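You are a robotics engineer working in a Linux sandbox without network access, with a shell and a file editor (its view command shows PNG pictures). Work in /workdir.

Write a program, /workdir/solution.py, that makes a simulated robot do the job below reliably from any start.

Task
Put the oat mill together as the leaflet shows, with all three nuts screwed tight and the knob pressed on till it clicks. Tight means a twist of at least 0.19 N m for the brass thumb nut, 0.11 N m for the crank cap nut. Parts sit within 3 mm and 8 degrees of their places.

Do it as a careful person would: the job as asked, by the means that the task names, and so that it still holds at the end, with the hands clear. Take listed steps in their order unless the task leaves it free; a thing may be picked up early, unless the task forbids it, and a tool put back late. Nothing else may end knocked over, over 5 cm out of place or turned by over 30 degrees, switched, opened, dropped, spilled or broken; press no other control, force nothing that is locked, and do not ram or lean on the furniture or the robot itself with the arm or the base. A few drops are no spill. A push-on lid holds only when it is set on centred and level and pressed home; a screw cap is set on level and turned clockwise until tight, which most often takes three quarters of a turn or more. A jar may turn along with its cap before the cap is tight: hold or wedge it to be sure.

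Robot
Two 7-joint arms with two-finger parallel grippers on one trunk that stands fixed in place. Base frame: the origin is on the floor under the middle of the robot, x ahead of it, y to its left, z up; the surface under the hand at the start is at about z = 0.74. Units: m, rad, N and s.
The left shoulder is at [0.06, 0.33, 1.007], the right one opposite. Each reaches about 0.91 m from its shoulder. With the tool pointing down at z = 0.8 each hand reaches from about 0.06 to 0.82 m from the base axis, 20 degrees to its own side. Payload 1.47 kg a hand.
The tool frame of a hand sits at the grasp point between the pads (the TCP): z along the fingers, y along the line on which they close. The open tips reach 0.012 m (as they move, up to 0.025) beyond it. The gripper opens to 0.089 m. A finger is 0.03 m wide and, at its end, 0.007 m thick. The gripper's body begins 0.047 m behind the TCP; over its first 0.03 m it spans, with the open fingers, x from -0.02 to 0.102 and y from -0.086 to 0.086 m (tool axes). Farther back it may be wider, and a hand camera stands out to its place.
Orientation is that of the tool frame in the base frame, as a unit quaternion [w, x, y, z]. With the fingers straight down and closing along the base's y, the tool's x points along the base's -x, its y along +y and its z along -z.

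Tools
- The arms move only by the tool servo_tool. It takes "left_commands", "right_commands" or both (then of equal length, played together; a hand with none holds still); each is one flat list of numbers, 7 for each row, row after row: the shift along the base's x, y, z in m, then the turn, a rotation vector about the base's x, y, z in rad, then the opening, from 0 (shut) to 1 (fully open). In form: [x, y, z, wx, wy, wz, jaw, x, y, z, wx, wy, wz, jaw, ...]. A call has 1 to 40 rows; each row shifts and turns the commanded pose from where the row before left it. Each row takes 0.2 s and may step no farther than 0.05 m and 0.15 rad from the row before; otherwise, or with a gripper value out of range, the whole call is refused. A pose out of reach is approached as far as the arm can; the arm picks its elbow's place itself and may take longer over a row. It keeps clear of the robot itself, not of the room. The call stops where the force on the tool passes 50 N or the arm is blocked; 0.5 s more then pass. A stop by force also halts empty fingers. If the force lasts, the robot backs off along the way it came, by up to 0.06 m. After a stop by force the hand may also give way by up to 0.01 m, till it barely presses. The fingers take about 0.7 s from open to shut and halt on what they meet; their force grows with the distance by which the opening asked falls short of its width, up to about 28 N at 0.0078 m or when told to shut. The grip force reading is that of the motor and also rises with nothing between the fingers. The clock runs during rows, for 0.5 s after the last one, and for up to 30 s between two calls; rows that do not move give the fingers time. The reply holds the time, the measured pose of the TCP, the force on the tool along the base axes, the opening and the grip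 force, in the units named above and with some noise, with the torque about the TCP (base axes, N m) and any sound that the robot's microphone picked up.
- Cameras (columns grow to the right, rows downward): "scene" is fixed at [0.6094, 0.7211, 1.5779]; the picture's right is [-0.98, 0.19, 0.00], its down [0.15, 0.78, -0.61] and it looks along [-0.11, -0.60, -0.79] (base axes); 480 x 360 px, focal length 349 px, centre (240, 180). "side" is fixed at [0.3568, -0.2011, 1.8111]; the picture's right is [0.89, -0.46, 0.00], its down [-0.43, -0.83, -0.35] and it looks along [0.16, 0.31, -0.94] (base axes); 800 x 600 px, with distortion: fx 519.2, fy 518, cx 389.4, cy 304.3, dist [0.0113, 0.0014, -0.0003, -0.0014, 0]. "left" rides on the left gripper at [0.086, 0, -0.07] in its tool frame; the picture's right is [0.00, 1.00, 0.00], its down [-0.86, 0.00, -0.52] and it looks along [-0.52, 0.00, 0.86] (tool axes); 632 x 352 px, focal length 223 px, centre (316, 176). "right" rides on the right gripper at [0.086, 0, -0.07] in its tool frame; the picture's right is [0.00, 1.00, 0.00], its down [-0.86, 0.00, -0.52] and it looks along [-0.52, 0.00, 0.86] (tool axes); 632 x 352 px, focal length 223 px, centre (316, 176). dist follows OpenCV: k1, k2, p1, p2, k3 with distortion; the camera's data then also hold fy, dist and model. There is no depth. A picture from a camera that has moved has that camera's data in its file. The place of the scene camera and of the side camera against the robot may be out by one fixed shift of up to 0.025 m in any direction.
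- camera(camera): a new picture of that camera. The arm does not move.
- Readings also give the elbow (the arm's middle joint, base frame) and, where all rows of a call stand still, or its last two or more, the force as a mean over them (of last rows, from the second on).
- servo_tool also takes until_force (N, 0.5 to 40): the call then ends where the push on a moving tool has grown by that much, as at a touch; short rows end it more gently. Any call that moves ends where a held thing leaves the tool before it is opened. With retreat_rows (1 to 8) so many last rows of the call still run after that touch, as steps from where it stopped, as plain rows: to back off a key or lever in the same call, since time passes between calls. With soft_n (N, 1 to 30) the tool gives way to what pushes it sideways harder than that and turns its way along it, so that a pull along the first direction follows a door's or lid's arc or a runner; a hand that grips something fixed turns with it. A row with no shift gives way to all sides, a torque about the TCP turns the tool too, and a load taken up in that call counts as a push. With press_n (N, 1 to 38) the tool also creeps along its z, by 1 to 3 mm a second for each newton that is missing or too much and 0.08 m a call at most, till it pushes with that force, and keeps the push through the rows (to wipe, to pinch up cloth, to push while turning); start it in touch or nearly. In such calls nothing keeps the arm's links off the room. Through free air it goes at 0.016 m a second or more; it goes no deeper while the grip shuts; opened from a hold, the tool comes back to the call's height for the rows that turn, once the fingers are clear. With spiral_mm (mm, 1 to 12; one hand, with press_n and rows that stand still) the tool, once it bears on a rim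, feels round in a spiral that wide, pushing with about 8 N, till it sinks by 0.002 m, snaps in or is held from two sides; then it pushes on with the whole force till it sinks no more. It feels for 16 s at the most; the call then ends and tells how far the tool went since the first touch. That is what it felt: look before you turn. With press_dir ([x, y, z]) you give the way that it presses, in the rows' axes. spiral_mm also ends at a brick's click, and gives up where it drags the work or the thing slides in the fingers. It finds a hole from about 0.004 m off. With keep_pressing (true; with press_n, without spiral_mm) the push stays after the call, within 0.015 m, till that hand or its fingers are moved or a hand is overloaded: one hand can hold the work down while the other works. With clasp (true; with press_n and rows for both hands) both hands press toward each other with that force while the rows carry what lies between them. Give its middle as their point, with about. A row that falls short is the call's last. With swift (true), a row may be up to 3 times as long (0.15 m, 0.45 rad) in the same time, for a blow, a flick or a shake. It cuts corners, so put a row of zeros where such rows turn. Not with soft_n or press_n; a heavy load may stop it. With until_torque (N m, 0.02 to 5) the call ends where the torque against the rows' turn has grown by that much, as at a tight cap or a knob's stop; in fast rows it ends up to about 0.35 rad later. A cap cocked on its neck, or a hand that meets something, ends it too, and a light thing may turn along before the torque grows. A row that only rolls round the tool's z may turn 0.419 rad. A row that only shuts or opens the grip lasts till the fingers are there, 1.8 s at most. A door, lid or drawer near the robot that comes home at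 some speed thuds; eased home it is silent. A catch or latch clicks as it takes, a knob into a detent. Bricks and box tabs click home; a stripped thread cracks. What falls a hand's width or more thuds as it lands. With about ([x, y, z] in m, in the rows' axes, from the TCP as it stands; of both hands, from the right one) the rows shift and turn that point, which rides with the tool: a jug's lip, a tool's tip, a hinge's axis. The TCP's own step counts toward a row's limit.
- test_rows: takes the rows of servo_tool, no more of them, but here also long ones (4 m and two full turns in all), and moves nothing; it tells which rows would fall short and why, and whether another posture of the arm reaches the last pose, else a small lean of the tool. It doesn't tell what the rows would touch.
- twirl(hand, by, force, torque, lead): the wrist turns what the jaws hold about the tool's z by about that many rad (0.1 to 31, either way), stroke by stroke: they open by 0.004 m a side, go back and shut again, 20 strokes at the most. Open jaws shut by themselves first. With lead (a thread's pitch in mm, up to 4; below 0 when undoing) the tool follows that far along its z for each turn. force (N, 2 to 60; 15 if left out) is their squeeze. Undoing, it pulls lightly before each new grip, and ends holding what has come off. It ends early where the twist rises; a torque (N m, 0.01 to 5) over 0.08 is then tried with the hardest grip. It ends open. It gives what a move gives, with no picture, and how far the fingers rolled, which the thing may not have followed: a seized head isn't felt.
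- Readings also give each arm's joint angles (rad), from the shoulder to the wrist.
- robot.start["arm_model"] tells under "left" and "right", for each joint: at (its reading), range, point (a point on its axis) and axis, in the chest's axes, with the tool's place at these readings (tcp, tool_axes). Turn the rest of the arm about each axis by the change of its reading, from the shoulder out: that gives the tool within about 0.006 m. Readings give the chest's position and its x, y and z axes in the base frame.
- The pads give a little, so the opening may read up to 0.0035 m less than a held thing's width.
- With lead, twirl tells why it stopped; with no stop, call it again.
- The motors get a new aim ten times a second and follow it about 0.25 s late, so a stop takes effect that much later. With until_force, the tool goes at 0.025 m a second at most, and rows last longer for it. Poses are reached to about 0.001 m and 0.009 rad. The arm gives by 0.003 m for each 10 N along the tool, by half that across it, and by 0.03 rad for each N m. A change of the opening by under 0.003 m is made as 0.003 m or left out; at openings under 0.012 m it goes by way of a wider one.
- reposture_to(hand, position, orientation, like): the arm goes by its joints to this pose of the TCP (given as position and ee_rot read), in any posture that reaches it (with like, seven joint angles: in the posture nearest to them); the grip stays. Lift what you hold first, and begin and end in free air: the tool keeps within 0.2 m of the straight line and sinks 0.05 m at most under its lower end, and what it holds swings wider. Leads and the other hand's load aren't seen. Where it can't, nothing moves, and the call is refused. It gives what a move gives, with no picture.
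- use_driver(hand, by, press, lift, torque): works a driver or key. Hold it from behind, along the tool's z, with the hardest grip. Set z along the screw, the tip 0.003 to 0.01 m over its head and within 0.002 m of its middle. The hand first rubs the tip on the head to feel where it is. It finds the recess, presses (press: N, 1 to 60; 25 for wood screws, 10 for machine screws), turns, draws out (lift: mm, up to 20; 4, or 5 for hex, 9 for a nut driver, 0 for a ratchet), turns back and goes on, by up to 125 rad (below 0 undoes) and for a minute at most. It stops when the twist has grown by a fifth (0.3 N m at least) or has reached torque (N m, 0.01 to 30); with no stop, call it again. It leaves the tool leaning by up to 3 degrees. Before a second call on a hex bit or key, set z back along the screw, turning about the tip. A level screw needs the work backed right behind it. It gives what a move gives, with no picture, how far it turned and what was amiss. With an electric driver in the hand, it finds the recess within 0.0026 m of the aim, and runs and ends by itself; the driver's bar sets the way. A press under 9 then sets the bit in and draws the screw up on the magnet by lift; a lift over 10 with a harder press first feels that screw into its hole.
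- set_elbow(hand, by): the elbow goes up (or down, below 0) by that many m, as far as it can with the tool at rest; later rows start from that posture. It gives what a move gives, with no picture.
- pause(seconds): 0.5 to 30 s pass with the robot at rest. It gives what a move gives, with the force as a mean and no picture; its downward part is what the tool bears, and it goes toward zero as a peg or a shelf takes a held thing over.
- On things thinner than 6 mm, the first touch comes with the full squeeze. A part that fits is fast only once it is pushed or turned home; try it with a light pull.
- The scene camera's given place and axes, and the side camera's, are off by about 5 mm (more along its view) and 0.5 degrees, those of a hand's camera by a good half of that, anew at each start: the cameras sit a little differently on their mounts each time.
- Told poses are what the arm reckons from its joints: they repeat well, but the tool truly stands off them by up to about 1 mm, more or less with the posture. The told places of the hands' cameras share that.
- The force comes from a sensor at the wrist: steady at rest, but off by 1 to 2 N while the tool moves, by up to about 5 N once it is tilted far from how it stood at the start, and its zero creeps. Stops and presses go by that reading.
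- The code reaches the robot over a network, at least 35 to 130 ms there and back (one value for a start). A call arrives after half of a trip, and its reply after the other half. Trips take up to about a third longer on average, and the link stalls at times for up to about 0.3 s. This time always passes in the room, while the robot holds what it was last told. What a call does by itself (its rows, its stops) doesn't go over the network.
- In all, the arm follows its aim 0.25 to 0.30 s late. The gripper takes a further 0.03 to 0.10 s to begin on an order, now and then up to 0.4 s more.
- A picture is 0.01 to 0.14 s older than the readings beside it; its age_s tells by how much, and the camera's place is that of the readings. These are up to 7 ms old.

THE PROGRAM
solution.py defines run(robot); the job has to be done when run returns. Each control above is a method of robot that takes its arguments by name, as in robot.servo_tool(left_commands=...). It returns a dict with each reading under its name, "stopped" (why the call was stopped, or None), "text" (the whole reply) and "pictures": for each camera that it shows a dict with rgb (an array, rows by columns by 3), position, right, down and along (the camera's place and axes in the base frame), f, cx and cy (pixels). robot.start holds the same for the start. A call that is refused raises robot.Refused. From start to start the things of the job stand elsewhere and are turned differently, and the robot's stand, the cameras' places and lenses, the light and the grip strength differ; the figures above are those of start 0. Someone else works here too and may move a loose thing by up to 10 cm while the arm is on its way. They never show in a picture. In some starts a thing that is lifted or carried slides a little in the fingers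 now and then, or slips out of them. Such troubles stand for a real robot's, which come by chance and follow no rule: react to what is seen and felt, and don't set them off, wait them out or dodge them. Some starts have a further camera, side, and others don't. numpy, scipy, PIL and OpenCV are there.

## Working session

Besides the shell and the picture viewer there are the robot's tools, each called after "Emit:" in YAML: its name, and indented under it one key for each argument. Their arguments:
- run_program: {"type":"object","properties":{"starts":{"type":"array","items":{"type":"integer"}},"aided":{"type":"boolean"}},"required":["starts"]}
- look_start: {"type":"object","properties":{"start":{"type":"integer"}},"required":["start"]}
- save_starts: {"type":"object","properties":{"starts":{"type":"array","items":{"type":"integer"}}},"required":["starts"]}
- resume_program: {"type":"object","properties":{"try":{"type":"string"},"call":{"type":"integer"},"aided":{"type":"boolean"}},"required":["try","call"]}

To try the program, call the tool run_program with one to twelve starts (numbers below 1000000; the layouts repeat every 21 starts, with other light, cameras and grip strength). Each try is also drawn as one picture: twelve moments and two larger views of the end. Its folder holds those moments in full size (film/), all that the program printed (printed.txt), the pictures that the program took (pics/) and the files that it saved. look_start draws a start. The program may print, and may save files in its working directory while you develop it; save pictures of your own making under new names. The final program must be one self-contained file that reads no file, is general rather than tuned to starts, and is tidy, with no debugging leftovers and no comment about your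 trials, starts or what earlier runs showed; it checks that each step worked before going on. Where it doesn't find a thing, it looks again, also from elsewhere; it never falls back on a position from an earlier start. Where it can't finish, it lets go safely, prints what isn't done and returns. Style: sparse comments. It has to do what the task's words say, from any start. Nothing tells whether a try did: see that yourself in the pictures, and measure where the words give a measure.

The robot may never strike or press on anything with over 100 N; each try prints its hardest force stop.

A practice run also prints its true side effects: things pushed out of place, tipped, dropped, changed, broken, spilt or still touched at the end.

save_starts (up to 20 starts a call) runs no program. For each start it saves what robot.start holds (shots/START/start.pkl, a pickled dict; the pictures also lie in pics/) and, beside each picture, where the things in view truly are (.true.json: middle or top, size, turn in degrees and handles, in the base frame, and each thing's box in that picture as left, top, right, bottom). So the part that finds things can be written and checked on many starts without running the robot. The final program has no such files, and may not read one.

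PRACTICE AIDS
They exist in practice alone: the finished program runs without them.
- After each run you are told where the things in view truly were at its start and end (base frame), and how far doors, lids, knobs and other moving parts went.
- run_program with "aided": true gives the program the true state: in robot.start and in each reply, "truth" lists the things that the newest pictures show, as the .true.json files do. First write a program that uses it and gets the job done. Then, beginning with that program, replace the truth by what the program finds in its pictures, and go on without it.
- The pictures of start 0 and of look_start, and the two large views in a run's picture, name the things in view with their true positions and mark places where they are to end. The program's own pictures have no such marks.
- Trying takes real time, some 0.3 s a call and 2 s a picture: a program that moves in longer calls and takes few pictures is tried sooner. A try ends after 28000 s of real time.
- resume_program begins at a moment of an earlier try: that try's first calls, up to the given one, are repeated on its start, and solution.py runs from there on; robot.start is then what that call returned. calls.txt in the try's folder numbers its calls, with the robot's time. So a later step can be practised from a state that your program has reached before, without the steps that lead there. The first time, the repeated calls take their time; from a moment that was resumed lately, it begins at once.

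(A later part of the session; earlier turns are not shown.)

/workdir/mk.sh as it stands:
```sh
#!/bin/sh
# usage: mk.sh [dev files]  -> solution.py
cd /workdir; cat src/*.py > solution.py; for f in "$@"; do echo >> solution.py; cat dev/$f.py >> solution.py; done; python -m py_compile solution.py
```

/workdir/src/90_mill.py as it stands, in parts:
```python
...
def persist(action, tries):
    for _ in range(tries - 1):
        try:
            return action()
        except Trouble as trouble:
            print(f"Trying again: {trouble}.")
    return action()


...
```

Emit:
run_program:
  starts: [148,150,151,152,153,154,155,157,160,163,165,167]

```text
start 148: the program ran to its end; ended at 1684 s after 849 calls; force stops 0; side effects: none; picture: runs/040_start148/film.png
truly, at the start (base frame, m): flour cup middle [0.733, 0.047, 0.767], turned 136.0 degrees; flour sieve middle [0.761, 0.294, 0.754], turned 21.0 degrees; spacer post middle [0.835, 0.24, 0.768], turned -75.0 degrees; spacer post middle [0.477, 0.234, 0.777], turned -101.0 degrees; spacer post middle [0.682, 0.25, 0.777], turned -90.0 degrees; spacer post middle [0.554, 0.243, 0.777], turned -110.0 degrees; burr deck middle [0.469, 0.085, 0.759], turned 89.0 degrees; mill axle middle [0.682, -0.175, 0.806], turned -90.0 degrees; cone burr middle [0.723, -0.076, 0.763], turned -88.0 degrees; ring burr middle [0.645, 0.146, 0.76], turned -177.0 degrees; mill hopper middle [0.476, 0.342, 0.77], turned 7.0 degrees; mill bridge middle [0.399, -0.017, 0.746], turned 88.0 degrees; mill crank middle [0.522, -0.247, 0.761], turned -101.0 degrees; brass thumb nut middle [0.558, -0.162, 0.757], turned -105.0 degrees; brass thumb nut middle [0.861, -0.269, 0.748], turned 17.0 degrees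; crank cap nut middle [0.592, -0.315, 0.758], turned -90.0 degrees
truly, at the end (base frame, m): flour cup middle [0.632, -0.011, 0.787], turned -134.0 degrees; flour sieve middle [0.632, -0.012, 0.809], turned 26.0 degrees; spacer post middle [0.632, -0.077, 0.797], turned -23.0 degrees; spacer post middle [0.632, 0.056, 0.865], turned -24.0 degrees; spacer post middle [0.632, -0.077, 0.865], turned -130.0 degrees; spacer post middle [0.632, 0.056, 0.797], turned 111.0 degrees; burr deck middle [0.632, -0.011, 0.835], turned -90.0 degrees; mill axle middle [0.632, -0.011, 0.882], turned 90.0 degrees; cone burr middle [0.632, -0.011, 0.854], turned -91.0 degrees; ring burr middle [0.632, -0.011, 0.848], turned 92.0 degrees; mill hopper middle [0.632, -0.011, 0.866], turned 16.0 degrees; mill bridge middle [0.632, -0.011, 0.899], turned -90.0 degrees; mill crank middle [0.632, -0.048, 0.924], turned -90.0 degrees; brass thumb nut middle [0.632, 0.056, 0.913], turned 129.0 degrees; brass thumb nut middle [0.632, -0.076, 0.913], turned -91.0 degrees; crank cap nut middle [0.632, -0.011, 0.938], turned 108.0 degrees

start 150: the program ran to its end; ended at 1769 s after 879 calls; force stops 0; side effects: none; picture: runs/040_start150/film.png
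truly, at the start (base frame, m): flour cup middle [0.541, 0.271, 0.767], turned 98.0 degrees; flour sieve middle [0.609, 0.363, 0.758], turned 155.0 degrees; spacer post middle [0.43, 0.107, 0.777], turned 152.0 degrees; spacer post middle [0.406, 0.291, 0.768], turned -147.0 degrees; spacer post middle [0.682, 0.35, 0.777], turned -90.0 degrees; spacer post middle [0.699, 0.436, 0.777], turned -32.0 degrees; burr deck middle [0.478, -0.052, 0.759], turned 119.0 degrees; mill axle middle [0.682, -0.075, 0.806], turned -90.0 degrees; cone burr middle [0.646, -0.225, 0.763], turned -90.0 degrees; ring burr middle [0.76, 0.392, 0.756], turned -66.0 degrees; mill hopper middle [0.654, 0.257, 0.77], turned 88.0 degrees; mill bridge middle [0.414, 0.427, 0.751], turned 94.0 degrees; mill crank middle [0.506, -0.202, 0.761], turned -51.0 degrees; brass thumb nut middle [0.723, -0.225, 0.757], turned 83.0 degrees; brass thumb nut middle [0.743, -0.165, 0.757], turned -59.0 degrees; crank cap nut middle [0.592, -0.215, 0.758], turned -90.0 degrees
truly, at the end (base frame, m): flour cup middle [0.631, 0.089, 0.787], turned 66.0 degrees; flour sieve middle [0.631, 0.09, 0.809], turned 165.0 degrees; spacer post middle [0.632, 0.156, 0.797], turned 42.0 degrees; spacer post middle [0.632, 0.024, 0.865], turned -157.0 degrees; spacer post middle [0.632, 0.024, 0.797], turned -152.0 degrees; spacer post middle [0.632, 0.156, 0.865], turned 115.0 degrees; burr deck middle [0.632, 0.09, 0.835], turned -90.0 degrees; mill axle middle [0.632, 0.09, 0.882], turned -150.0 degrees; cone burr middle [0.632, 0.09, 0.854], turned -31.0 degrees; ring burr middle [0.632, 0.09, 0.848], turned -91.0 degrees; mill hopper middle [0.632, 0.09, 0.866], turned 108.0 degrees; mill bridge middle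 [0.632, 0.09, 0.899], turned 90.0 degrees; mill crank middle [0.631, 0.052, 0.924], turned -90.0 degrees; brass thumb nut middle [0.632, 0.024, 0.913], turned 106.0 degrees; brass thumb nut middle [0.632, 0.156, 0.913], turned -119.0 degrees; crank cap nut middle [0.632, 0.09, 0.938], turned 78.0 degrees

start 151: the program ran to its end; ended at 1669 s after 783 calls; force stops 0; side effects: none; picture: runs/040_start151/film.png
truly, at the start (base frame, m): flour cup middle [0.668, 0.445, 0.767], turned -160.0 degrees; flour sieve middle [0.58, 0.3, 0.758], turned 174.0 degrees; spacer post middle [0.646, -0.063, 0.777], turned 141.0 degrees; spacer post middle [0.595, 0.434, 0.777], turned -69.0 degrees; spacer post middle [0.732, 0.35, 0.777], turned -90.0 degrees; spacer post middle [0.529, 0.415, 0.777], turned 132.0 degrees; burr deck middle [0.575, 0.09, 0.759], turned -90.0 degrees; mill axle middle [0.732, -0.075, 0.806], turned -90.0 degrees; cone burr middle [0.578, -0.28, 0.759], turned 147.0 degrees; ring burr middle [0.795, 0.171, 0.76], turned -98.0 degrees; mill hopper middle [0.669, 0.26, 0.77], turned -81.0 degrees; mill bridge middle [0.503, 0.09, 0.755], turned -90.0 degrees; mill crank middle [0.543, -0.087, 0.761], turned -147.0 degrees; brass thumb nut middle [0.506, 0.215, 0.757], turned 65.0 degrees; brass thumb nut middle [0.781, -0.184, 0.757], turned 21.0 degrees; crank cap nut middle [0.642, -0.215, 0.758], turned -90.0 degrees
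truly, at the end (base frame, m): flour cup middle [0.683, 0.09, 0.787], turned 130.0 degrees; flour sieve middle [0.684, 0.09, 0.809], turned 59.0 degrees; spacer post middle [0.682, 0.023, 0.797], turned 155.0 degrees; spacer post middle [0.683, 0.156, 0.865], turned 142.0 degrees; spacer post middle [0.682, 0.156, 0.797], turned 9.0 degrees; spacer post middle [0.682, 0.024, 0.865], turned 30.0 degrees; burr deck middle [0.682, 0.09, 0.835], turned 90.0 degrees; mill axle middle [0.682, 0.09, 0.882], turned -91.0 degrees; cone burr middle [0.682, 0.09, 0.854], turned -28.0 degrees; ring burr middle [0.682, 0.09, 0.848], turned -90.0 degrees; mill hopper middle [0.683, 0.09, 0.866], turned 65.0 degrees; mill bridge middle [0.682, 0.09, 0.899], turned 90.0 degrees; mill crank middle [0.681, 0.052, 0.924], turned -91.0 degrees; brass thumb nut middle [0.682, 0.156, 0.913], turned 143.0 degrees; brass thumb nut middle [0.682, 0.024, 0.913], turned 41.0 degrees; crank cap nut middle [0.682, 0.09, 0.938], turned -110.0 degrees

start 152: the program ran to its end; ended at 2071 s after 1069 calls; force stops 0; side effects: none; picture: runs/040_start152/film.png
truly, at the start (base frame, m): flour cup middle [0.493, 0.388, 0.767], turned -16.0 degrees; flour sieve middle [0.589, 0.396, 0.758], turned -174.0 degrees; spacer post middle [0.761, 0.346, 0.777], turned -160.0 degrees; spacer post middle [0.727, 0.49, 0.768], turned 59.0 degrees; spacer post middle [0.732, 0.3, 0.777], turned -90.0 degrees; spacer post middle [0.566, 0.266, 0.777], turned -48.0 degrees; burr deck middle [0.575, 0.04, 0.759], turned -90.0 degrees; mill axle middle [0.732, -0.125, 0.806], turned -90.0 degrees; cone burr middle [0.608, -0.367, 0.754], turned -110.0 degrees; ring burr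 middle [0.656, 0.283, 0.76], turned 123.0 degrees; mill hopper middle [0.568, 0.188, 0.77], turned 80.0 degrees; mill bridge middle [0.503, 0.04, 0.755], turned -90.0 degrees; mill crank middle [0.571, -0.125, 0.761], turned -90.0 degrees; brass thumb nut middle [0.729, -0.317, 0.757], turned -121.0 degrees; brass thumb nut middle [0.436, -0.001, 0.748], turned 39.0 degrees; crank cap nut middle [0.642, -0.265, 0.758], turned -90.0 degrees
truly, at the end (base frame, m): flour cup middle [0.683, 0.04, 0.787], turned 136.0 degrees; flour sieve middle [0.684, 0.04, 0.809], turned 166.0 degrees; spacer post middle [0.682, -0.026, 0.797], turned 119.0 degrees; spacer post middle [0.683, -0.025, 0.865], turned 42.0 degrees; spacer post middle [0.683, 0.106, 0.865], turned 154.0 degrees; spacer post middle [0.683, 0.107, 0.797], turned -133.0 degrees; burr deck middle [0.682, 0.041, 0.835], turned -90.0 degrees; mill axle middle [0.683, 0.041, 0.882], turned 28.0 degrees; cone burr middle [0.683, 0.041, 0.854], turned -33.0 degrees; ring burr middle [0.683, 0.041, 0.848], turned 92.0 degrees; mill hopper middle [0.684, 0.041, 0.866], turned 150.0 degrees; mill bridge middle [0.683, 0.04, 0.899], turned 90.0 degrees; mill crank middle [0.682, 0.003, 0.924], turned -92.0 degrees; brass thumb nut middle [0.682, -0.026, 0.913], turned -177.0 degrees; brass thumb nut middle [0.683, 0.106, 0.913], turned 22.0 degrees; crank cap nut middle [0.683, 0.041, 0.938], turned -173.0 degrees

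start 153: the program ran to its end; ended at 2100 s after 1015 calls; force stops 0; side effects: none; picture: runs/040_start153/film.png
truly, at the start (base frame, m): flour cup middle [0.306, 0.205, 0.767], turned 119.0 degrees; flour sieve middle [0.362, 0.405, 0.757], turned -31.0 degrees; spacer post middle [0.513, 0.228, 0.777], turned -57.0 degrees; spacer post middle [0.397, 0.31, 0.777], turned 180.0 degrees; spacer post middle [0.532, 0.3, 0.777], turned -90.0 degrees; spacer post middle [0.625, 0.133, 0.752], turned 69.0 degrees; burr deck middle [0.375, 0.04, 0.759], turned -90.0 degrees; mill axle middle [0.532, -0.125, 0.806], turned -90.0 degrees; cone burr middle [0.347, -0.27, 0.763], turned -61.0 degrees; ring burr middle [0.74, 0.354, 0.751], turned -178.0 degrees; mill hopper middle [0.449, 0.178, 0.77], turned -5.0 degrees; mill bridge middle [0.269, 0.018, 0.753], turned -80.0 degrees; mill crank middle [0.294, -0.17, 0.761], turned -65.0 degrees; brass thumb nut middle [0.557, -0.334, 0.753], turned 1.0 degrees; brass thumb nut middle [0.359, -0.123, 0.757], turned 63.0 degrees; crank cap nut middle [0.442, -0.265, 0.758], turned -90.0 degrees
truly, at the end (base frame, m): flour cup middle [0.484, 0.038, 0.79], turned -72.0 degrees; flour sieve middle [0.481, 0.042, 0.814], turned 87.0 degrees; spacer post middle [0.483, 0.107, 0.797], turned -47.0 degrees; spacer post middle [0.482, -0.025, 0.797], turned 132.0 degrees; spacer post middle [0.482, 0.107, 0.865], turned 115.0 degrees; spacer post middle [0.483, -0.025, 0.865], turned 40.0 degrees; burr deck middle [0.483, 0.041, 0.835], turned 90.0 degrees; mill axle middle [0.483, 0.041, 0.882], turned 89.0 degrees; cone burr middle [0.483, 0.041, 0.854], turned 149.0 degrees; ring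 burr middle [0.483, 0.042, 0.848], turned -91.0 degrees; mill hopper middle [0.484, 0.042, 0.866], turned 14.0 degrees; mill bridge middle [0.483, 0.041, 0.899], turned 90.0 degrees; mill crank middle [0.482, 0.003, 0.924], turned -91.0 degrees; brass thumb nut middle [0.482, -0.025, 0.913], turned -168.0 degrees; brass thumb nut middle [0.483, 0.107, 0.913], turned -46.0 degrees; crank cap nut middle [0.483, 0.04, 0.938], turned 55.0 degrees

start 154: the program ran to its end; ended at 1908 s after 937 calls; force stops 0; side effects: none; picture: runs/040_start154/film.png
truly, at the start (base frame, m): flour cup middle [0.497, 0.344, 0.767], turned 57.0 degrees; flour sieve middle [0.598, 0.469, 0.754], turned -154.0 degrees; spacer post middle [0.773, 0.498, 0.768], turned -155.0 degrees; spacer post middle [0.494, 0.491, 0.768], turned 83.0 degrees; spacer post middle [0.682, 0.35, 0.777], turned -90.0 degrees; spacer post middle [0.526, 0.251, 0.777], turned 150.0 degrees; burr deck middle [0.521, -0.052, 0.759], turned -96.0 degrees; mill axle middle [0.682, -0.075, 0.806], turned -90.0 degrees; cone burr middle [0.545, -0.228, 0.763], turned -33.0 degrees; ring burr middle [0.606, 0.301, 0.76], turned 154.0 degrees; mill hopper middle [0.825, 0.38, 0.761], turned 64.0 degrees; mill bridge middle [0.432, -0.123, 0.755], turned -103.0 degrees; mill crank middle [0.423, 0.076, 0.755], turned 130.0 degrees; brass thumb nut middle [0.728, -0.257, 0.757], turned 26.0 degrees; brass thumb nut middle [0.57, -0.319, 0.748], turned 48.0 degrees; crank cap nut middle [0.592, -0.215, 0.758], turned -90.0 degrees
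truly, at the end (base frame, m): flour cup middle [0.633, 0.089, 0.787], turned -159.0 degrees; flour sieve middle [0.633, 0.088, 0.809], turned 20.0 degrees; spacer post middle [0.632, 0.023, 0.865], turned 133.0 degrees; spacer post middle [0.633, 0.156, 0.865], turned -67.0 degrees; spacer post middle [0.632, 0.024, 0.797], turned -159.0 degrees; spacer post middle [0.632, 0.156, 0.797], turned 67.0 degrees; burr deck middle [0.633, 0.09, 0.835], turned 90.0 degrees; mill axle middle [0.633, 0.089, 0.882], turned -148.0 degrees; cone burr middle [0.633, 0.09, 0.854], turned 26.0 degrees; ring burr middle [0.633, 0.089, 0.848], turned -90.0 degrees; mill hopper middle [0.632, 0.089, 0.866], turned 167.0 degrees; mill bridge middle [0.633, 0.09, 0.899], turned 90.0 degrees; mill crank middle [0.634, 0.052, 0.924], turned -89.0 degrees; brass thumb nut middle [0.632, 0.024, 0.913], turned -32.0 degrees; brass thumb nut middle [0.632, 0.156, 0.913], turned 41.0 degrees; crank cap nut middle [0.633, 0.089, 0.938], turned -173.0 degrees

start 155: the program ran to its end; ended at 1984 s after 987 calls; force stops 0; side effects: none; picture: runs/040_start155/film.png
truly, at the start (base frame, m): flour cup middle [0.411, 0.132, 0.764], turned -176.0 degrees; flour sieve middle [0.544, 0.407, 0.756], turned 45.0 degrees; spacer post middle [0.552, -0.083, 0.777], turned 173.0 degrees; spacer post middle [0.433, 0.38, 0.777], turned 6.0 degrees; spacer post middle [0.682, 0.3, 0.777], turned -90.0 degrees; spacer post middle [0.404, 0.293, 0.768], turned -55.0 degrees; burr deck middle [0.525, 0.04, 0.759], turned -90.0 degrees; mill axle middle [0.682, -0.125, 0.806], turned -90.0 degrees; cone burr middle [0.724, -0.067, 0.763], turned 135.0 degrees; ring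 burr middle [0.732, 0.108, 0.76], turned 45.0 degrees; mill hopper middle [0.489, 0.287, 0.77], turned -32.0 degrees; mill bridge middle [0.434, -0.035, 0.755], turned -90.0 degrees; mill crank middle [0.447, -0.247, 0.767], turned 58.0 degrees; brass thumb nut middle [0.588, -0.389, 0.748], turned 31.0 degrees; brass thumb nut middle [0.409, -0.164, 0.748], turned -79.0 degrees; crank cap nut middle [0.592, -0.265, 0.758], turned -90.0 degrees
truly, at the end (base frame, m): flour cup middle [0.633, 0.04, 0.787], turned 149.0 degrees; flour sieve middle [0.633, 0.039, 0.809], turned 45.0 degrees; spacer post middle [0.632, 0.105, 0.865], turned 83.0 degrees; spacer post middle [0.632, -0.026, 0.865], turned -65.0 degrees; spacer post middle [0.632, -0.027, 0.797], turned 71.0 degrees; burr deck middle [0.632, 0.04, 0.835], turned -90.0 degrees; mill axle middle [0.632, 0.039, 0.882], turned 88.0 degrees; cone burr middle [0.632, 0.039, 0.854], turned 145.0 degrees; ring burr middle [0.632, 0.04, 0.848], turned 90.0 degrees; mill hopper middle [0.633, 0.04, 0.866], turned 112.0 degrees; mill bridge middle [0.632, 0.04, 0.899], turned 90.0 degrees; mill crank middle [0.631, 0.002, 0.924], turned -92.0 degrees; brass thumb nut middle [0.632, 0.106, 0.913], turned 127.0 degrees; brass thumb nut middle [0.631, -0.026, 0.913], turned -136.0 degrees; crank cap nut middle [0.632, 0.039, 0.938], turned -178.0 degrees; crank knob middle [0.629, -0.036, 0.943], turned 134.0 degrees

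start 157: the program ran to its end; ended at 1643 s after 738 calls; force stops 0; side effects: none; picture: runs/040_start157/film.png
truly, at the start (base frame, m): flour cup middle [0.464, 0.083, 0.767], turned -134.0 degrees; flour sieve middle [0.558, 0.222, 0.758], turned 115.0 degrees; spacer post middle [0.742, -0.169, 0.777], turned -151.0 degrees; spacer post middle [0.73, 0.149, 0.777], turned -27.0 degrees; spacer post middle [0.682, 0.2, 0.777], turned -90.0 degrees; spacer post middle [0.637, 0.116, 0.777], turned -44.0 degrees; burr deck middle [0.428, -0.311, 0.759], turned 81.0 degrees; mill axle middle [0.682, -0.225, 0.806], turned -90.0 degrees; cone burr middle [0.53, -0.35, 0.763], turned -76.0 degrees; ring burr middle [0.48, 0.274, 0.76], turned 173.0 degrees; mill hopper middle [0.704, 0.274, 0.77], turned -114.0 degrees; mill bridge middle [0.43, -0.048, 0.755], turned 114.0 degrees; mill crank middle [0.727, -0.443, 0.756], turned 75.0 degrees; brass thumb nut middle [0.546, -0.49, 0.748], turned 26.0 degrees; brass thumb nut middle [0.547, -0.199, 0.757], turned 102.0 degrees; crank cap nut middle [0.592, -0.365, 0.758], turned -90.0 degrees
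truly, at the end (base frame, m): flour cup middle [0.632, -0.059, 0.787], turned 10.0 degrees; flour sieve middle [0.632, -0.06, 0.809], turned 145.0 degrees; spacer post middle [0.632, 0.006, 0.865], turned -67.0 degrees; spacer post middle [0.632, -0.127, 0.797], turned -47.0 degrees; spacer post middle [0.632, 0.006, 0.797], turned 34.0 degrees; spacer post middle [0.632, -0.127, 0.865], turned -117.0 degrees; burr deck middle [0.632, -0.061, 0.835], turned -90.0 degrees; mill axle middle [0.632, -0.061, 0.882], turned 89.0 degrees; cone burr middle [0.632, -0.061, 0.854], turned 90.0 degrees; ring burr middle [0.632, -0.061, 0.848], turned -88.0 degrees; mill hopper middle [0.632, -0.061, 0.866], turned -93.0 degrees; mill bridge middle [0.632, -0.06, 0.899], turned -90.0 degrees; mill crank middle [0.632, -0.098, 0.924], turned -90.0 degrees; brass thumb nut middle [0.632, -0.126, 0.913], turned 156.0 degrees; brass thumb nut middle [0.632, 0.006, 0.913], turned -125.0 degrees; crank cap nut middle [0.632, -0.061, 0.938], turned 106.0 degrees

start 160: the program ran to its end; ended at 2100 s after 1282 calls; force stops 0; side effects: none; picture: runs/040_start160/film.png
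truly, at the start (base frame, m): flour cup middle [0.329, -0.095, 0.767], turned -21.0 degrees; flour sieve middle [0.316, 0.406, 0.756], turned -25.0 degrees; spacer post middle [0.357, 0.269, 0.777], turned 148.0 degrees; spacer post middle [0.672, 0.381, 0.768], turned -1.0 degrees; spacer post middle [0.532, 0.3, 0.777], turned -90.0 degrees; spacer post middle [0.527, 0.396, 0.777], turned -114.0 degrees; burr deck middle [0.374, 0.074, 0.759], turned 92.0 degrees; mill axle middle [0.532, -0.125, 0.806], turned -90.0 degrees; cone burr middle [0.648, -0.217, 0.754], turned 10.0 degrees; ring burr middle [0.585, 0.25, 0.76], turned 5.0 degrees; mill hopper middle [0.445, 0.476, 0.761], turned -106.0 degrees; mill bridge middle [0.303, 0.04, 0.755], turned -90.0 degrees; mill crank middle [0.532, -0.349, 0.752], turned -16.0 degrees; brass thumb nut middle [0.306, -0.246, 0.757], turned 73.0 degrees; brass thumb nut middle [0.494, -0.192, 0.757], turned 79.0 degrees; crank cap nut middle [0.442, -0.265, 0.758], turned -90.0 degrees
truly, at the end (base frame, m): flour cup middle [0.483, 0.039, 0.787], turned 124.0 degrees; flour sieve middle [0.482, 0.039, 0.809], turned 21.0 degrees; spacer post middle [0.482, 0.106, 0.865], turned 36.0 degrees; spacer post middle [0.672, 0.381, 0.768], turned -1.0 degrees; spacer post middle [0.482, -0.026, 0.797], turned -10.0 degrees; spacer post middle [0.482, 0.106, 0.797], turned -147.0 degrees; burr deck middle [0.482, 0.04, 0.835], turned -90.0 degrees; mill axle middle [0.482, 0.041, 0.882], turned 92.0 degrees; cone burr middle [0.482, 0.041, 0.854], turned 32.0 degrees; ring burr middle [0.481, 0.041, 0.848], turned 90.0 degrees; mill hopper middle [0.481, 0.041, 0.866], turned 54.0 degrees; mill bridge middle [0.303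, 0.04, 0.755], turned -90.0 degrees; mill crank middle [0.532, -0.349, 0.752], turned -16.0 degrees; brass thumb nut middle [0.306, -0.246, 0.757], turned 73.0 degrees; brass thumb nut middle [0.494, -0.192, 0.757], turned 79.0 degrees; crank cap nut middle [0.442, -0.265, 0.758], turned -90.0 degrees

start 163: the program ran to its end; ended at 1807 s after 882 calls; force stops 0; side effects: none; picture: runs/040_start163/film.png
truly, at the start (base frame, m): flour cup middle [0.527, 0.422, 0.758], turned -34.0 degrees; flour sieve middle [0.484, 0.177, 0.758], turned -112.0 degrees; spacer post middle [0.589, 0.281, 0.777], turned 84.0 degrees; spacer post middle [0.723, 0.119, 0.761], turned 99.0 degrees; spacer post middle [0.632, 0.25, 0.777], turned -90.0 degrees; spacer post middle [0.78, 0.23, 0.768], turned 173.0 degrees; burr deck middle [0.475, -0.01, 0.759], turned -90.0 degrees; mill axle middle [0.632, -0.175, 0.806], turned -90.0 degrees; cone burr middle [0.698, -0.427, 0.754], turned 172.0 degrees; ring burr middle [0.698, 0.348, 0.757], turned -28.0 degrees; mill hopper middle [0.388, 0.347, 0.767], turned 7.0 degrees; mill bridge middle [0.403, -0.01, 0.755], turned -90.0 degrees; mill crank middle [0.419, -0.279, 0.761], turned -176.0 degrees; brass thumb nut middle [0.354, -0.176, 0.748], turned -74.0 degrees; brass thumb nut middle [0.521, -0.276, 0.757], turned -173.0 degrees; crank cap nut middle [0.542, -0.315, 0.758], turned -90.0 degrees
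truly, at the end (base frame, m): flour cup middle [0.583, -0.011, 0.787], turned -11.0 degrees; flour sieve middle [0.583, -0.012, 0.809], turned 100.0 degrees; spacer post middle [0.582, 0.055, 0.797], turned 88.0 degrees; spacer post middle [0.582, -0.076, 0.865], turned -9.0 degrees; spacer post middle [0.582, 0.055, 0.865], turned -119.0 degrees; spacer post middle [0.582, -0.077, 0.797], turned -109.0 degrees; burr deck middle [0.582, -0.011, 0.835], turned 90.0 degrees; mill axle middle [0.582, -0.011, 0.882], turned 90.0 degrees; cone burr middle [0.582, -0.011, 0.854], turned -150.0 degrees; ring burr middle [0.582, -0.011, 0.848], turned -90.0 degrees; mill hopper middle [0.582, -0.012, 0.866], turned -40.0 degrees; mill bridge middle [0.582, -0.011, 0.899], turned 90.0 degrees; mill crank middle [0.582, -0.049, 0.924], turned -89.0 degrees; brass thumb nut middle [0.582, -0.076, 0.913], turned 55.0 degrees; brass thumb nut middle [0.582, 0.056, 0.913], turned 61.0 degrees; crank cap nut middle [0.582, -0.012, 0.938], turned 105.0 degrees

start 165: the program ran to its end; ended at 1656 s after 831 calls; force stops 0; side effects: none; picture: runs/040_start165/film.png
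truly, at the start (base frame, m): flour cup middle [0.463, -0.158, 0.765], turned -163.0 degrees; flour sieve middle [0.458, 0.253, 0.754], turned 75.0 degrees; spacer post middle [0.793, 0.291, 0.777], turned -78.0 degrees; spacer post middle [0.701, 0.223, 0.777], turned 1.0 degrees; spacer post middle [0.732, 0.25, 0.777], turned -90.0 degrees; spacer post middle [0.543, 0.263, 0.777], turned -94.0 degrees; burr deck middle [0.575, -0.01, 0.759], turned -90.0 degrees; mill axle middle [0.732, -0.175, 0.806], turned -90.0 degrees; cone burr middle [0.663, -0.445, 0.754], turned -170.0 degrees; ring burr middle [0.671, 0.322, 0.76], turned -36.0 degrees; mill hopper middle [0.597, 0.172, 0.77], turned -173.0 degrees; mill bridge middle [0.457, 0.058, 0.746], turned -86.0 degrees; mill crank middle [0.573, -0.158, 0.761], turned 99.0 degrees; brass thumb nut middle [0.627, -0.25, 0.757], turned -148.0 degrees; brass thumb nut middle [0.796, -0.249, 0.757], turned 171.0 degrees; crank cap nut middle [0.642, -0.315, 0.758], turned -90.0 degrees
truly, at the end (base frame, m): flour cup middle [0.682, -0.01, 0.787], turned -18.0 degrees; flour sieve middle [0.682, -0.011, 0.809], turned -161.0 degrees; spacer post middle [0.682, -0.077, 0.865], turned -97.0 degrees; spacer post middle [0.682, -0.077, 0.797], turned -23.0 degrees; spacer post middle [0.682, 0.055, 0.865], turned -59.0 degrees; spacer post middle [0.682, 0.055, 0.797], turned -84.0 degrees; burr deck middle [0.683, -0.011, 0.835], turned -90.0 degrees; mill axle middle [0.682, -0.011, 0.882], turned -148.0 degrees; cone burr middle [0.683, -0.011, 0.854], turned 31.0 degrees; ring burr middle [0.682, -0.012, 0.848], turned 88.0 degrees; mill hopper middle [0.683, -0.011, 0.866], turned -67.0 degrees; mill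 bridge middle [0.682, -0.011, 0.899], turned -90.0 degrees; mill crank middle [0.683, -0.049, 0.924], turned -89.0 degrees; brass thumb nut middle [0.682, 0.056, 0.913], turned 105.0 degrees; brass thumb nut middle [0.682, -0.076, 0.913], turned 110.0 degrees; crank cap nut middle [0.682, -0.012, 0.938], turned 58.0 degrees

start 167: the program ran to its end; ended at 2161 s after 1130 calls; force stops 0; side effects: none; picture: runs/040_start167/film.png
truly, at the start (base frame, m): flour cup middle [0.644, 0.143, 0.767], turned -113.0 degrees; flour sieve middle [0.554, 0.365, 0.754], turned 30.0 degrees; spacer post middle [0.779, 0.142, 0.777], turned -45.0 degrees; spacer post middle [0.515, 0.169, 0.777], turned -137.0 degrees; spacer post middle [0.732, 0.25, 0.777], turned -90.0 degrees; spacer post middle [0.463, 0.123, 0.768], turned 163.0 degrees; burr deck middle [0.575, -0.01, 0.759], turned -90.0 degrees; mill axle middle [0.732, -0.175, 0.806], turned -90.0 degrees; cone burr middle [0.529, -0.302, 0.763], turned 179.0 degrees; ring burr middle [0.654, 0.29, 0.76], turned -125.0 degrees; mill hopper middle [0.699, 0.4, 0.761], turned -157.0 degrees; mill bridge middle [0.503, -0.01, 0.755], turned -90.0 degrees; mill crank middle [0.732, -0.344, 0.761], turned -24.0 degrees; brass thumb nut middle [0.595, -0.324, 0.757], turned -64.0 degrees; brass thumb nut middle [0.774, -0.049, 0.757], turned 158.0 degrees; crank cap nut middle [0.642, -0.315, 0.758], turned -90.0 degrees
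truly, at the end (base frame, m): flour cup middle [0.682, -0.011, 0.787], turned -176.0 degrees; spacer post middle [0.682, -0.077, 0.865], turned -42.0 degrees; spacer post middle [0.682, 0.055, 0.797], turned -127.0 degrees; spacer post middle [0.683, -0.077, 0.797], turned 135.0 degrees; spacer post middle [0.682, 0.055, 0.865], turned 29.0 degrees; burr deck middle [0.682, -0.01, 0.835], turned 90.0 degrees; mill axle middle [0.682, -0.01, 0.882], turned -89.0 degrees; cone burr middle [0.682, -0.01, 0.854], turned -29.0 degrees; ring burr middle [0.682, -0.01, 0.848], turned -91.0 degrees; mill hopper middle [0.682, -0.01, 0.866], turned -134.0 degrees; mill bridge middle [0.682, -0.01, 0.899], turned -90.0 degrees; mill crank middle [0.683, -0.048, 0.924], turned -89.0 degrees; brass thumb nut middle [0.682, -0.076, 0.913], turned 66.0 degrees; brass thumb nut middle [0.682, 0.056, 0.913], turned 21.0 degrees; crank cap nut middle [0.683, -0.011, 0.938], turned 110.0 degrees; crank knob middle [0.683, -0.085, 0.943], turned -65.0 degrees
```

```bash
cd /workdir; ./mk.sh </dev/null; for d in runs/040_start*; do case $d in *.link) continue;; esac; echo "== $d $(grep -E "^PRINT|Traceback" $d/log.txt </dev/null | sed 's/PRINT //;s/Trying again: //' | uniq -c | tr -s ' \n' ' ' | cut -c1-700)"; done; f=runs/040_start153/log.txt; a=$(grep -n "^STEP 0" $f | head -1 | cut -d: -f1); b=$(grep -n "^STEP 2" $f | head -1 | cut -d: -f1); sed -n "$a,${b}p" $f | grep -v -E "repos" | cut -c1-190 | head -90
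```

```text
== runs/040_start148  1 the ring burr slipped out of the fingers. 1 The mill is assembled. 
== runs/040_start150  1 the fingers missed the cone burr. 1 The mill is assembled. 
== runs/040_start151  1 the fingers missed the flour sieve. 1 The mill is assembled. 
== runs/040_start152  1 the fingers missed the knob. 1 the knob slipped out of the fingers. 1 The mill is assembled. 
== runs/040_start153  1 the hopper has been moved. 1 The mill is assembled. 
== runs/040_start154  1 the fingers missed the flour sieve. 2 the knob has been moved. 1 The mill is assembled. 
== runs/040_start155  1 the crank does not go in. 1 The mill is assembled. 
== runs/040_start157  1 The mill is assembled. 
== runs/040_start160  1 the hopper has been moved. 1 the spacer post slipped out of the fingers. 8 the spacer post is nowhere to be seen. 1 Stopped: the spacer post is nowhere to be seen. Not done: spacer post, bridge, thumb nut, thumb nut, crank, cap nut, knob. 
== runs/040_start163  1 the fingers missed the crank. 1 The mill is assembled. 
== runs/040_start165  1 make way 1 there is no room over the cone burr. 1 The mill is assembled. 
== runs/040_start167  1 make way 1 the flour sieve slipped out of the fingers. 2 the ring burr slipped out of the fingers. 1 the thumb nut slipped out of the fingers. 1 the knob has been moved. 1 The mill is assembled. 
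STEP 0 flour cup call 179
PLAN flour cup [307.2 206.0 749.2 yaw 180.0 lean 0.0@5] cost 1.0 left pitch 0 w 54+16  cpu 216
  #180 378s l servo 3 [0. 0. 0.]  -> [706.3 373.9 860. ] F [-0.1  0.  -0.2] w70.0  
  #181 379s l servo 2 [ 0.   0.  26.4]  -> [706.9 373.6 886.7] F [-0.2 -0.2  0.1] w70.0  
  #183 385s l servo 2 [  0.   0. -25.]  -> [306.9 206.7 836.5] F [-0.1 -0.4 -0.2] w70.0  
  here flour cup pick [56] 1.32 0.5 
  here hopper pick [56] 1.55 1.1 
  fit2 pick flour cup v[56] [307.3 206.5 749.2 yaw 180.0 lean 0.0@-105] moved [0.1 0.5 0. ] [ 0. -0.  0.] ag 0.61
  #185 386s l servo 1 [  0.1   0.5 -20. ]  -> [307.2 206.8 816.6] F [ 0.2 -0.4 -0.1] w70.0  
  #186 389s l servo 12 [  0.   0. -40.] {'until_force': 6} -> [307.5 206.7 776.7] F [-0.2 -0.3 -0.3] w70.0 M [ 0.05 -0.03  0.02]  
  fit3 pick flour cup v[56, 57] [307.3 206.4 749.3 yaw 180.0 lean 0.1@-102] moved [ 0.  -0.   0.1] [ 0. -0. -0.] ag 0.51
  #188 391s l servo 3 [0. 0. 0.]  -> [307.5 206.7 776.7] F [-0.3 -0.3 -0.2] w54.0  
  fit4 fit_load flour cup v[58] [0.5 -0.1 27.4 yaw 90.0 lean 179.9@-11] moved [ 0.2 -0.2 -0. ] [-0.  -0.2 -0. ] ag 0.52
  #190 393s l servo 7 [ 0.  0. 30.]  -> [307.  207.1 807.3] F [-0.2 -0.2 -0.8] w54.0  
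  load [0.5 -0.2 27.4 yaw 89.9 lean 179.9@-11] v59 ag 0.63/0.76
  #192 395s l servo 6 [  0.   0. 150.]  -> [307.5 206.6 957.2] F [ 0.  -0.4 -0.8] w54.0  
  #193 396s l servo 1 [0. 0. 8.]  -> [307.  206.9 965. ] F [-0.2 -0.2 -0.9] w54.0  
  #195 402s l servo 5 [   0.    0. -100.]  -> [439.8  65.6 864.5] F [-0.1 -0.1 -0.9] w54.0  
  #197 404s l servo 5 [ 86.5 -50.1 -15. ]  -> [526.2  16.2 849. ] F [-0.2 -0.3 -1. ] w54.0  
  load [0.5 -0.2 27.3 yaw 90.0 lean 179.9@-2] v61 ag 0.58/0.76
  fit5 fit base v[60, 61] [482.8 40.8 748.2 yaw -90.1 lean 0.0@126] moved [-0.6 -0.3 -1.1] [-0. -0. -0.] ag 0.55
  #199 405s l servo 2 [ 0.  0. 37.]  -> [526.6  17.1 886.4] F [-0.2  0.1 -1.1] w54.0  
  #200 406s l servo 1 [ 0.  0. 25.]  -> [526.2  16.9 911.4] F [ 0.   0.2 -0.8] w54.0  
  #201 407s l servo 1 [ 0.  0. 25.]  -> [526.9  16.2 936.2] F [ 0.1  0.  -0.8] w54.0  
  #202 409s l servo 8 [ -43.9   24.7 -125. ]  -> [482.5  40.8 811.6] F [ 0.  -0.2 -0.9] w54.0  
  #203 410s l servo 3 [0. 0. 0.]  -> [482.5  40.6 811.7] F [ 0.  -0.3 -0.9] w54.0  
  sunk flour cup 35.1 for 35 off [0. 0.]
  load [0.5 -0.2 27.3 yaw 90.0 lean 179.9@3] v62 ag 0.61/0.76
  fit6 locate base v[60, 61, 62] [482.5 40.9 749.2 yaw -90.2 lean 0.0@72] moved [-0.3  0.1 -0. ] [-0.   0.  -0.1] ag 0.56
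  #205 412s l servo 2 [-0.3  0.1  0.1]  -> [482.5  40.7 811.8] F [-0.1 -0.2 -0.9] w54.0  
  #206 414s l servo 11 [  0.    0.  -12.2] {'until_force': 4.8} -> [482.5  40.5 799.5] F [-0.1 -0.3 -0.8] w54.0 M [ 0.05 -0.03  0.02]  
  sunk flour cup 22.9 for 23.0 off [0.2 0.2]
  sunk flour cup 22.9 for 28.0 off [0. 0.]
  #207 416s l servo 9 [ 0.   0.  -8.9] {'until_force': 4.8} -> [482.5  40.5 796.1] F [ 0.  -0.3  0. ] w54.0 M [0.07 0.05 0.02] {'stopped': "stopped in row 6 (left hand): touch; the commanded
  sunk flour cup 19.5 for 14.0 off [0. 0.]
  #208 418s l servo 3 [0. 0. 0.]  -> [482.4  40.5 796.1] F [ 0.1 -0.3 -0.2] w63.2  
  #209 419s l servo 5 [-0.  0. 30.]  -> [482.1  40.3 826.2] F [-0.2 -0.4 -0.2] w63.2  
  here flour cup confirm [63] 0.99 0.9 
STEP 1 flour sieve call 210
PLAN flour sieve [363.1 403.3 749.1 yaw 76.9 lean 21.4@90] cost 3.2 left pitch 0 w 54+16  cpu 220
  #211 423s l servo 3 [0. 0. 0.]  -> [482.2  40.4 826.3] F [-0.1 -0.4 -0.2] w88.8  
  #212 425s l servo 4 [  0.   0. 100.]  -> [481.9  41.  926.3] F [ 0.1 -0.3 -0.4] w88.8  
  #215 430s l servo 5 [ 92.6 -35.2  13.9]  -> [409.2 418.1 840.2] F [-0.1 -0.4 -0.3] w88.8  
  #217 432s l servo 3 [0. 0. 0.]  -> [409.5 418.  840.3] F [-0.  -0.4 -0.2] w70.0  
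  #218 433s l servo 3 [-46.3  17.6  -7. ]  -> [362.9 436.  833.8] F [-0.1 -0.4 -0.3] w70.0  
  here spacer post pick [65] 1.00 0.7 
  here flour sieve pick [64, 65, 66] 1.44 0.5 
  fit7 pick flour sieve v[64, 65, 66] [362.8 402.8 748.8 yaw 76.9 lean 21.4@91] moved [-0.3 -0.4 -0.4] [-0.  -0.3  0.1] ag 0.66
  #220 434s l servo 1 [ -0.7  -7.7 -19. ]  -> [362.  429.  814.3] F [-0.3 -0.5 -0.3] w70.0  
  #221 437s l servo 11 [  0.3 -14.6 -37.2] {'until_force': 6} -> [362.  413.1 777.3] F [-0.2 -0.4 -0.3] w70.0 M [ 0.04 -0.02  0.02]  
  fit8 pick flour sieve v[64, 65, 66, 67] [362.7 402.8 748.7 yaw 76.9 lean 21.5@91] moved [-0.1 -0.1 -0. ] [-0.1  0.1 -0. ] ag 0.66
  #223 439s l servo 3 [0. 0. 0.]  -> [362.1 413.2 777.5] F [-0.1 -0.3 -0.2] w52.8  
  fit9 fit_load flour sieve v[68] [0.5 -0.1 30.4 yaw -10.1 lean 180.0@179] moved [-0.5 -0.1 -0.2] [ 0. -0. -0.] ag 0.55
  #225 441s l servo 7 [ 0.  0. 30.]  -> [362.  413.8 807.9] F [-0.3 -0.5 -0.5] w52.8  
  load [0.4 -0.1 30.4 yaw -10.1 lean 180.0@168] v69 ag 0.75/0.77
  #227 443s l servo 7 [  0.   0. 175.]  -> [361.6 413.1 982.4] F [-0.3 -0.8 -0.4] w52.8  
  #228 444s l servo 1 [0.  0.  4.6]  -> [361.8 413.5 987. ] F [-0.3 -0.3 -0.6] w52.8  
  #230 449s l servo 2 [  0.   0. -25.]  -> [498.8  -5.8 961.4] F [-0.3 -0.4 -0.4] w52.8  
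  #232 451s l servo 5 [-33.7  94.1   0. ]  -> [466.2  88.  961.7] F [-0.4 -0.4 -0.5] w52.8  
  load [0.5 -0.1 30.4 yaw -10.1 lean 180.0@156] v71 ag 0.50/0.77
  fit10 fit base v[70, 71] [484.1 41.1 748.9 yaw -90.0 lean 0.0@139] moved [ 1.6  0.2 -0.3] [ 0.  -0.   0.2] ag 0.50
  #234 453s l servo 2 [ 0.  0. 37.]  -> [465.9  88.1 997.8] F [-0.2 -0.5 -0.9] w52.8  
  #235 455s l servo 8 [  18.5  -46.9 -150. ]  -> [483.6  41.2 848. ] F [-0.4 -0.3 -0.4] w52.8  
  #236 456s l servo 3 [0. 0. 0.]  -> [483.8  41.3 848.4] F [-0.3 -0.3 -0.5] w52.8  
  sunk flour sieve 68.7 for 69 off [0. 0.]
  load [0.5 -0.1 30.4 yaw -10.1 lean 180.0@62] v72 ag 0.55/0.77
  fit11 locate flour cup v[70, 71, 72] [485.1 42.6 769.2 yaw -29.9 lean 0.0@-117] moved [1.  1.5 0. ] [ 0. -0. -0.] ag 0.53
  fit12 locate flour cup v[70, 71, 72] [485.1 42.6 769.2 yaw -29.9 lean 0.0@-175] moved [1.  1.5 0. ] [ 0. -0. -0.] ag 0.53
  #238 458s l servo 2 [ 1.   1.5 -0.3]  -> [485.4  43.2 848.3] F [-0.1 -0.4 -0.5] w52.8  
  #239 461s l servo 13 [  0.    0.  -14.6] {'until_force': 4.8} -> [485.5  42.6 834. ] F [-0.5 -0.8 -0.5] w52.8 M [ 0.07 -0.04  0.01]  
  sunk flour sieve 54.3 for 54.0 off [-0.  -0.2]
  sunk flour sieve 54.3 for 59.0 off [0. 0.]
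  #240 462s l servo 9 [ 0.   0.  -9.3] {'until_force': 4.8} -> [485.7  42.7 831.6] F [-0.2 -0.5 -0.6] w52.4 M [ 0.05 -0.01  0.02] {'stopped': "stopped in row 4 (left hand): touch; the comman
  sunk flour sieve 51.9 for 45.0 off [0.2 0.1]
  #241 464s l servo 3 [0. 0. 0.]  -> [485.7  42.6 831.6] F [-0.  -0.4 -0.4] w63.6  
  #242 465s l servo 5 [ 0.  -0.1 30. ]  -> [485.3  42.4 861.3] F [-0.1 -0.3 -0.6] w63.6  
  here flour sieve confirm [73] 1.49 1.1 
STEP 2 spacer post call 243
```

```bash
cd /workdir; f=runs/040_start160/log.txt; grep -E "SEARCH|FOUND" $f | head -12 | cut -c1-200; a=$(grep -n "^STEP 10" $f | head -1 | cut -d: -f1); sed -n "$a,\$p" $f | grep -E "STEP|PLAN|FOUND|SEARCH|PRINT|GONE" | cut -c1-200 | head -40
```

```text
SEARCH v0:26 None  knob 0.99[605  -3 758] knob 0.99[604  -3 758] knob 0.99[604  -3 758]
FOUND flour sieve 1.31 [315.0 402.9 749.4 yaw 96.7 lean 21.4@90]
SEARCH v26:32 [0.32 0.41 0.74] ['flour sieve', 'spacer post', 'knob'] spac 0.49[550 265 767] spac 0.47[549 273 758]
FOUND knob 0.98 [618.3 6.3 752.1 yaw -135.9 lean 65.6@-145]
SEARCH v32:38 [ 0.61 -0.    0.74] ['spacer post', 'knob']
SEARCH v38:44 [0.55 0.27 0.74] ['spacer post']
FOUND hopper 1.96 [528.6 494.3 741.0 yaw 180.0 lean 0.2@10]
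SEARCH v113:119 [0.44 0.48 0.74] ['spacer post', 'hopper'] spac 0.49[339 253 757]
SEARCH v119:125 [0.34 0.25 0.74] ['spacer post']
FOUND spacer post 1.20 [422.0 175.9 749.9 yaw 150.0 lean 0.0@-29]
SEARCH v138:144 [0.42 0.17 0.74] ['spacer post', 'spacer post']
SEARCH v152:178 None ['spacer post']
STEP 10 spacer post call 505
SEARCH v152:178 None ['spacer post']
PRINT Trying again: the spacer post is nowhere to be seen.
STEP 10 spacer post call 560
SEARCH v184:190 [ 0.48 -0.03  0.74] ['spacer post']
SEARCH v190:216 None ['spacer post']
PRINT Trying again: the spacer post is nowhere to be seen.
STEP 10 spacer post call 649
SEARCH v222:228 [ 0.48 -0.03  0.74] ['spacer post']
SEARCH v228:254 None ['spacer post']
PRINT Trying again: the spacer post is nowhere to be seen.
STEP 10 spacer post call 740
SEARCH v260:266 [ 0.48 -0.03  0.74] ['spacer post']
SEARCH v266:292 None ['spacer post']
PRINT Trying again: the spacer post is nowhere to be seen.
STEP 10 spacer post call 830
SEARCH v298:304 [ 0.48 -0.03  0.74] ['spacer post']
SEARCH v304:330 None ['spacer post']
PRINT Trying again: the spacer post is nowhere to be seen.
STEP 10 spacer post call 922
SEARCH v336:342 [ 0.48 -0.03  0.74] ['spacer post']
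SEARCH v342:368 None ['spacer post']
PRINT Trying again: the spacer post is nowhere to be seen.
STEP 10 spacer post call 1011
SEARCH v374:380 [ 0.48 -0.03  0.74] ['spacer post']
SEARCH v380:406 None ['spacer post']
PRINT Trying again: the spacer post is nowhere to be seen.
STEP 10 spacer post call 1100
SEARCH v412:418 [ 0.48 -0.03  0.74] ['spacer post']
SEARCH v418:444 None ['spacer post']
PRINT Trying again: the spacer post is nowhere to be seen.
STEP 10 spacer post call 1191
SEARCH v450:456 [ 0.48 -0.03  0.74] ['spacer post']
SEARCH v456:482 None ['spacer post']
PRINT Stopped: the spacer post is nowhere to be seen. Not done: spacer post, bridge, thumb nut, thumb nut, crank, cap nut, knob.
```

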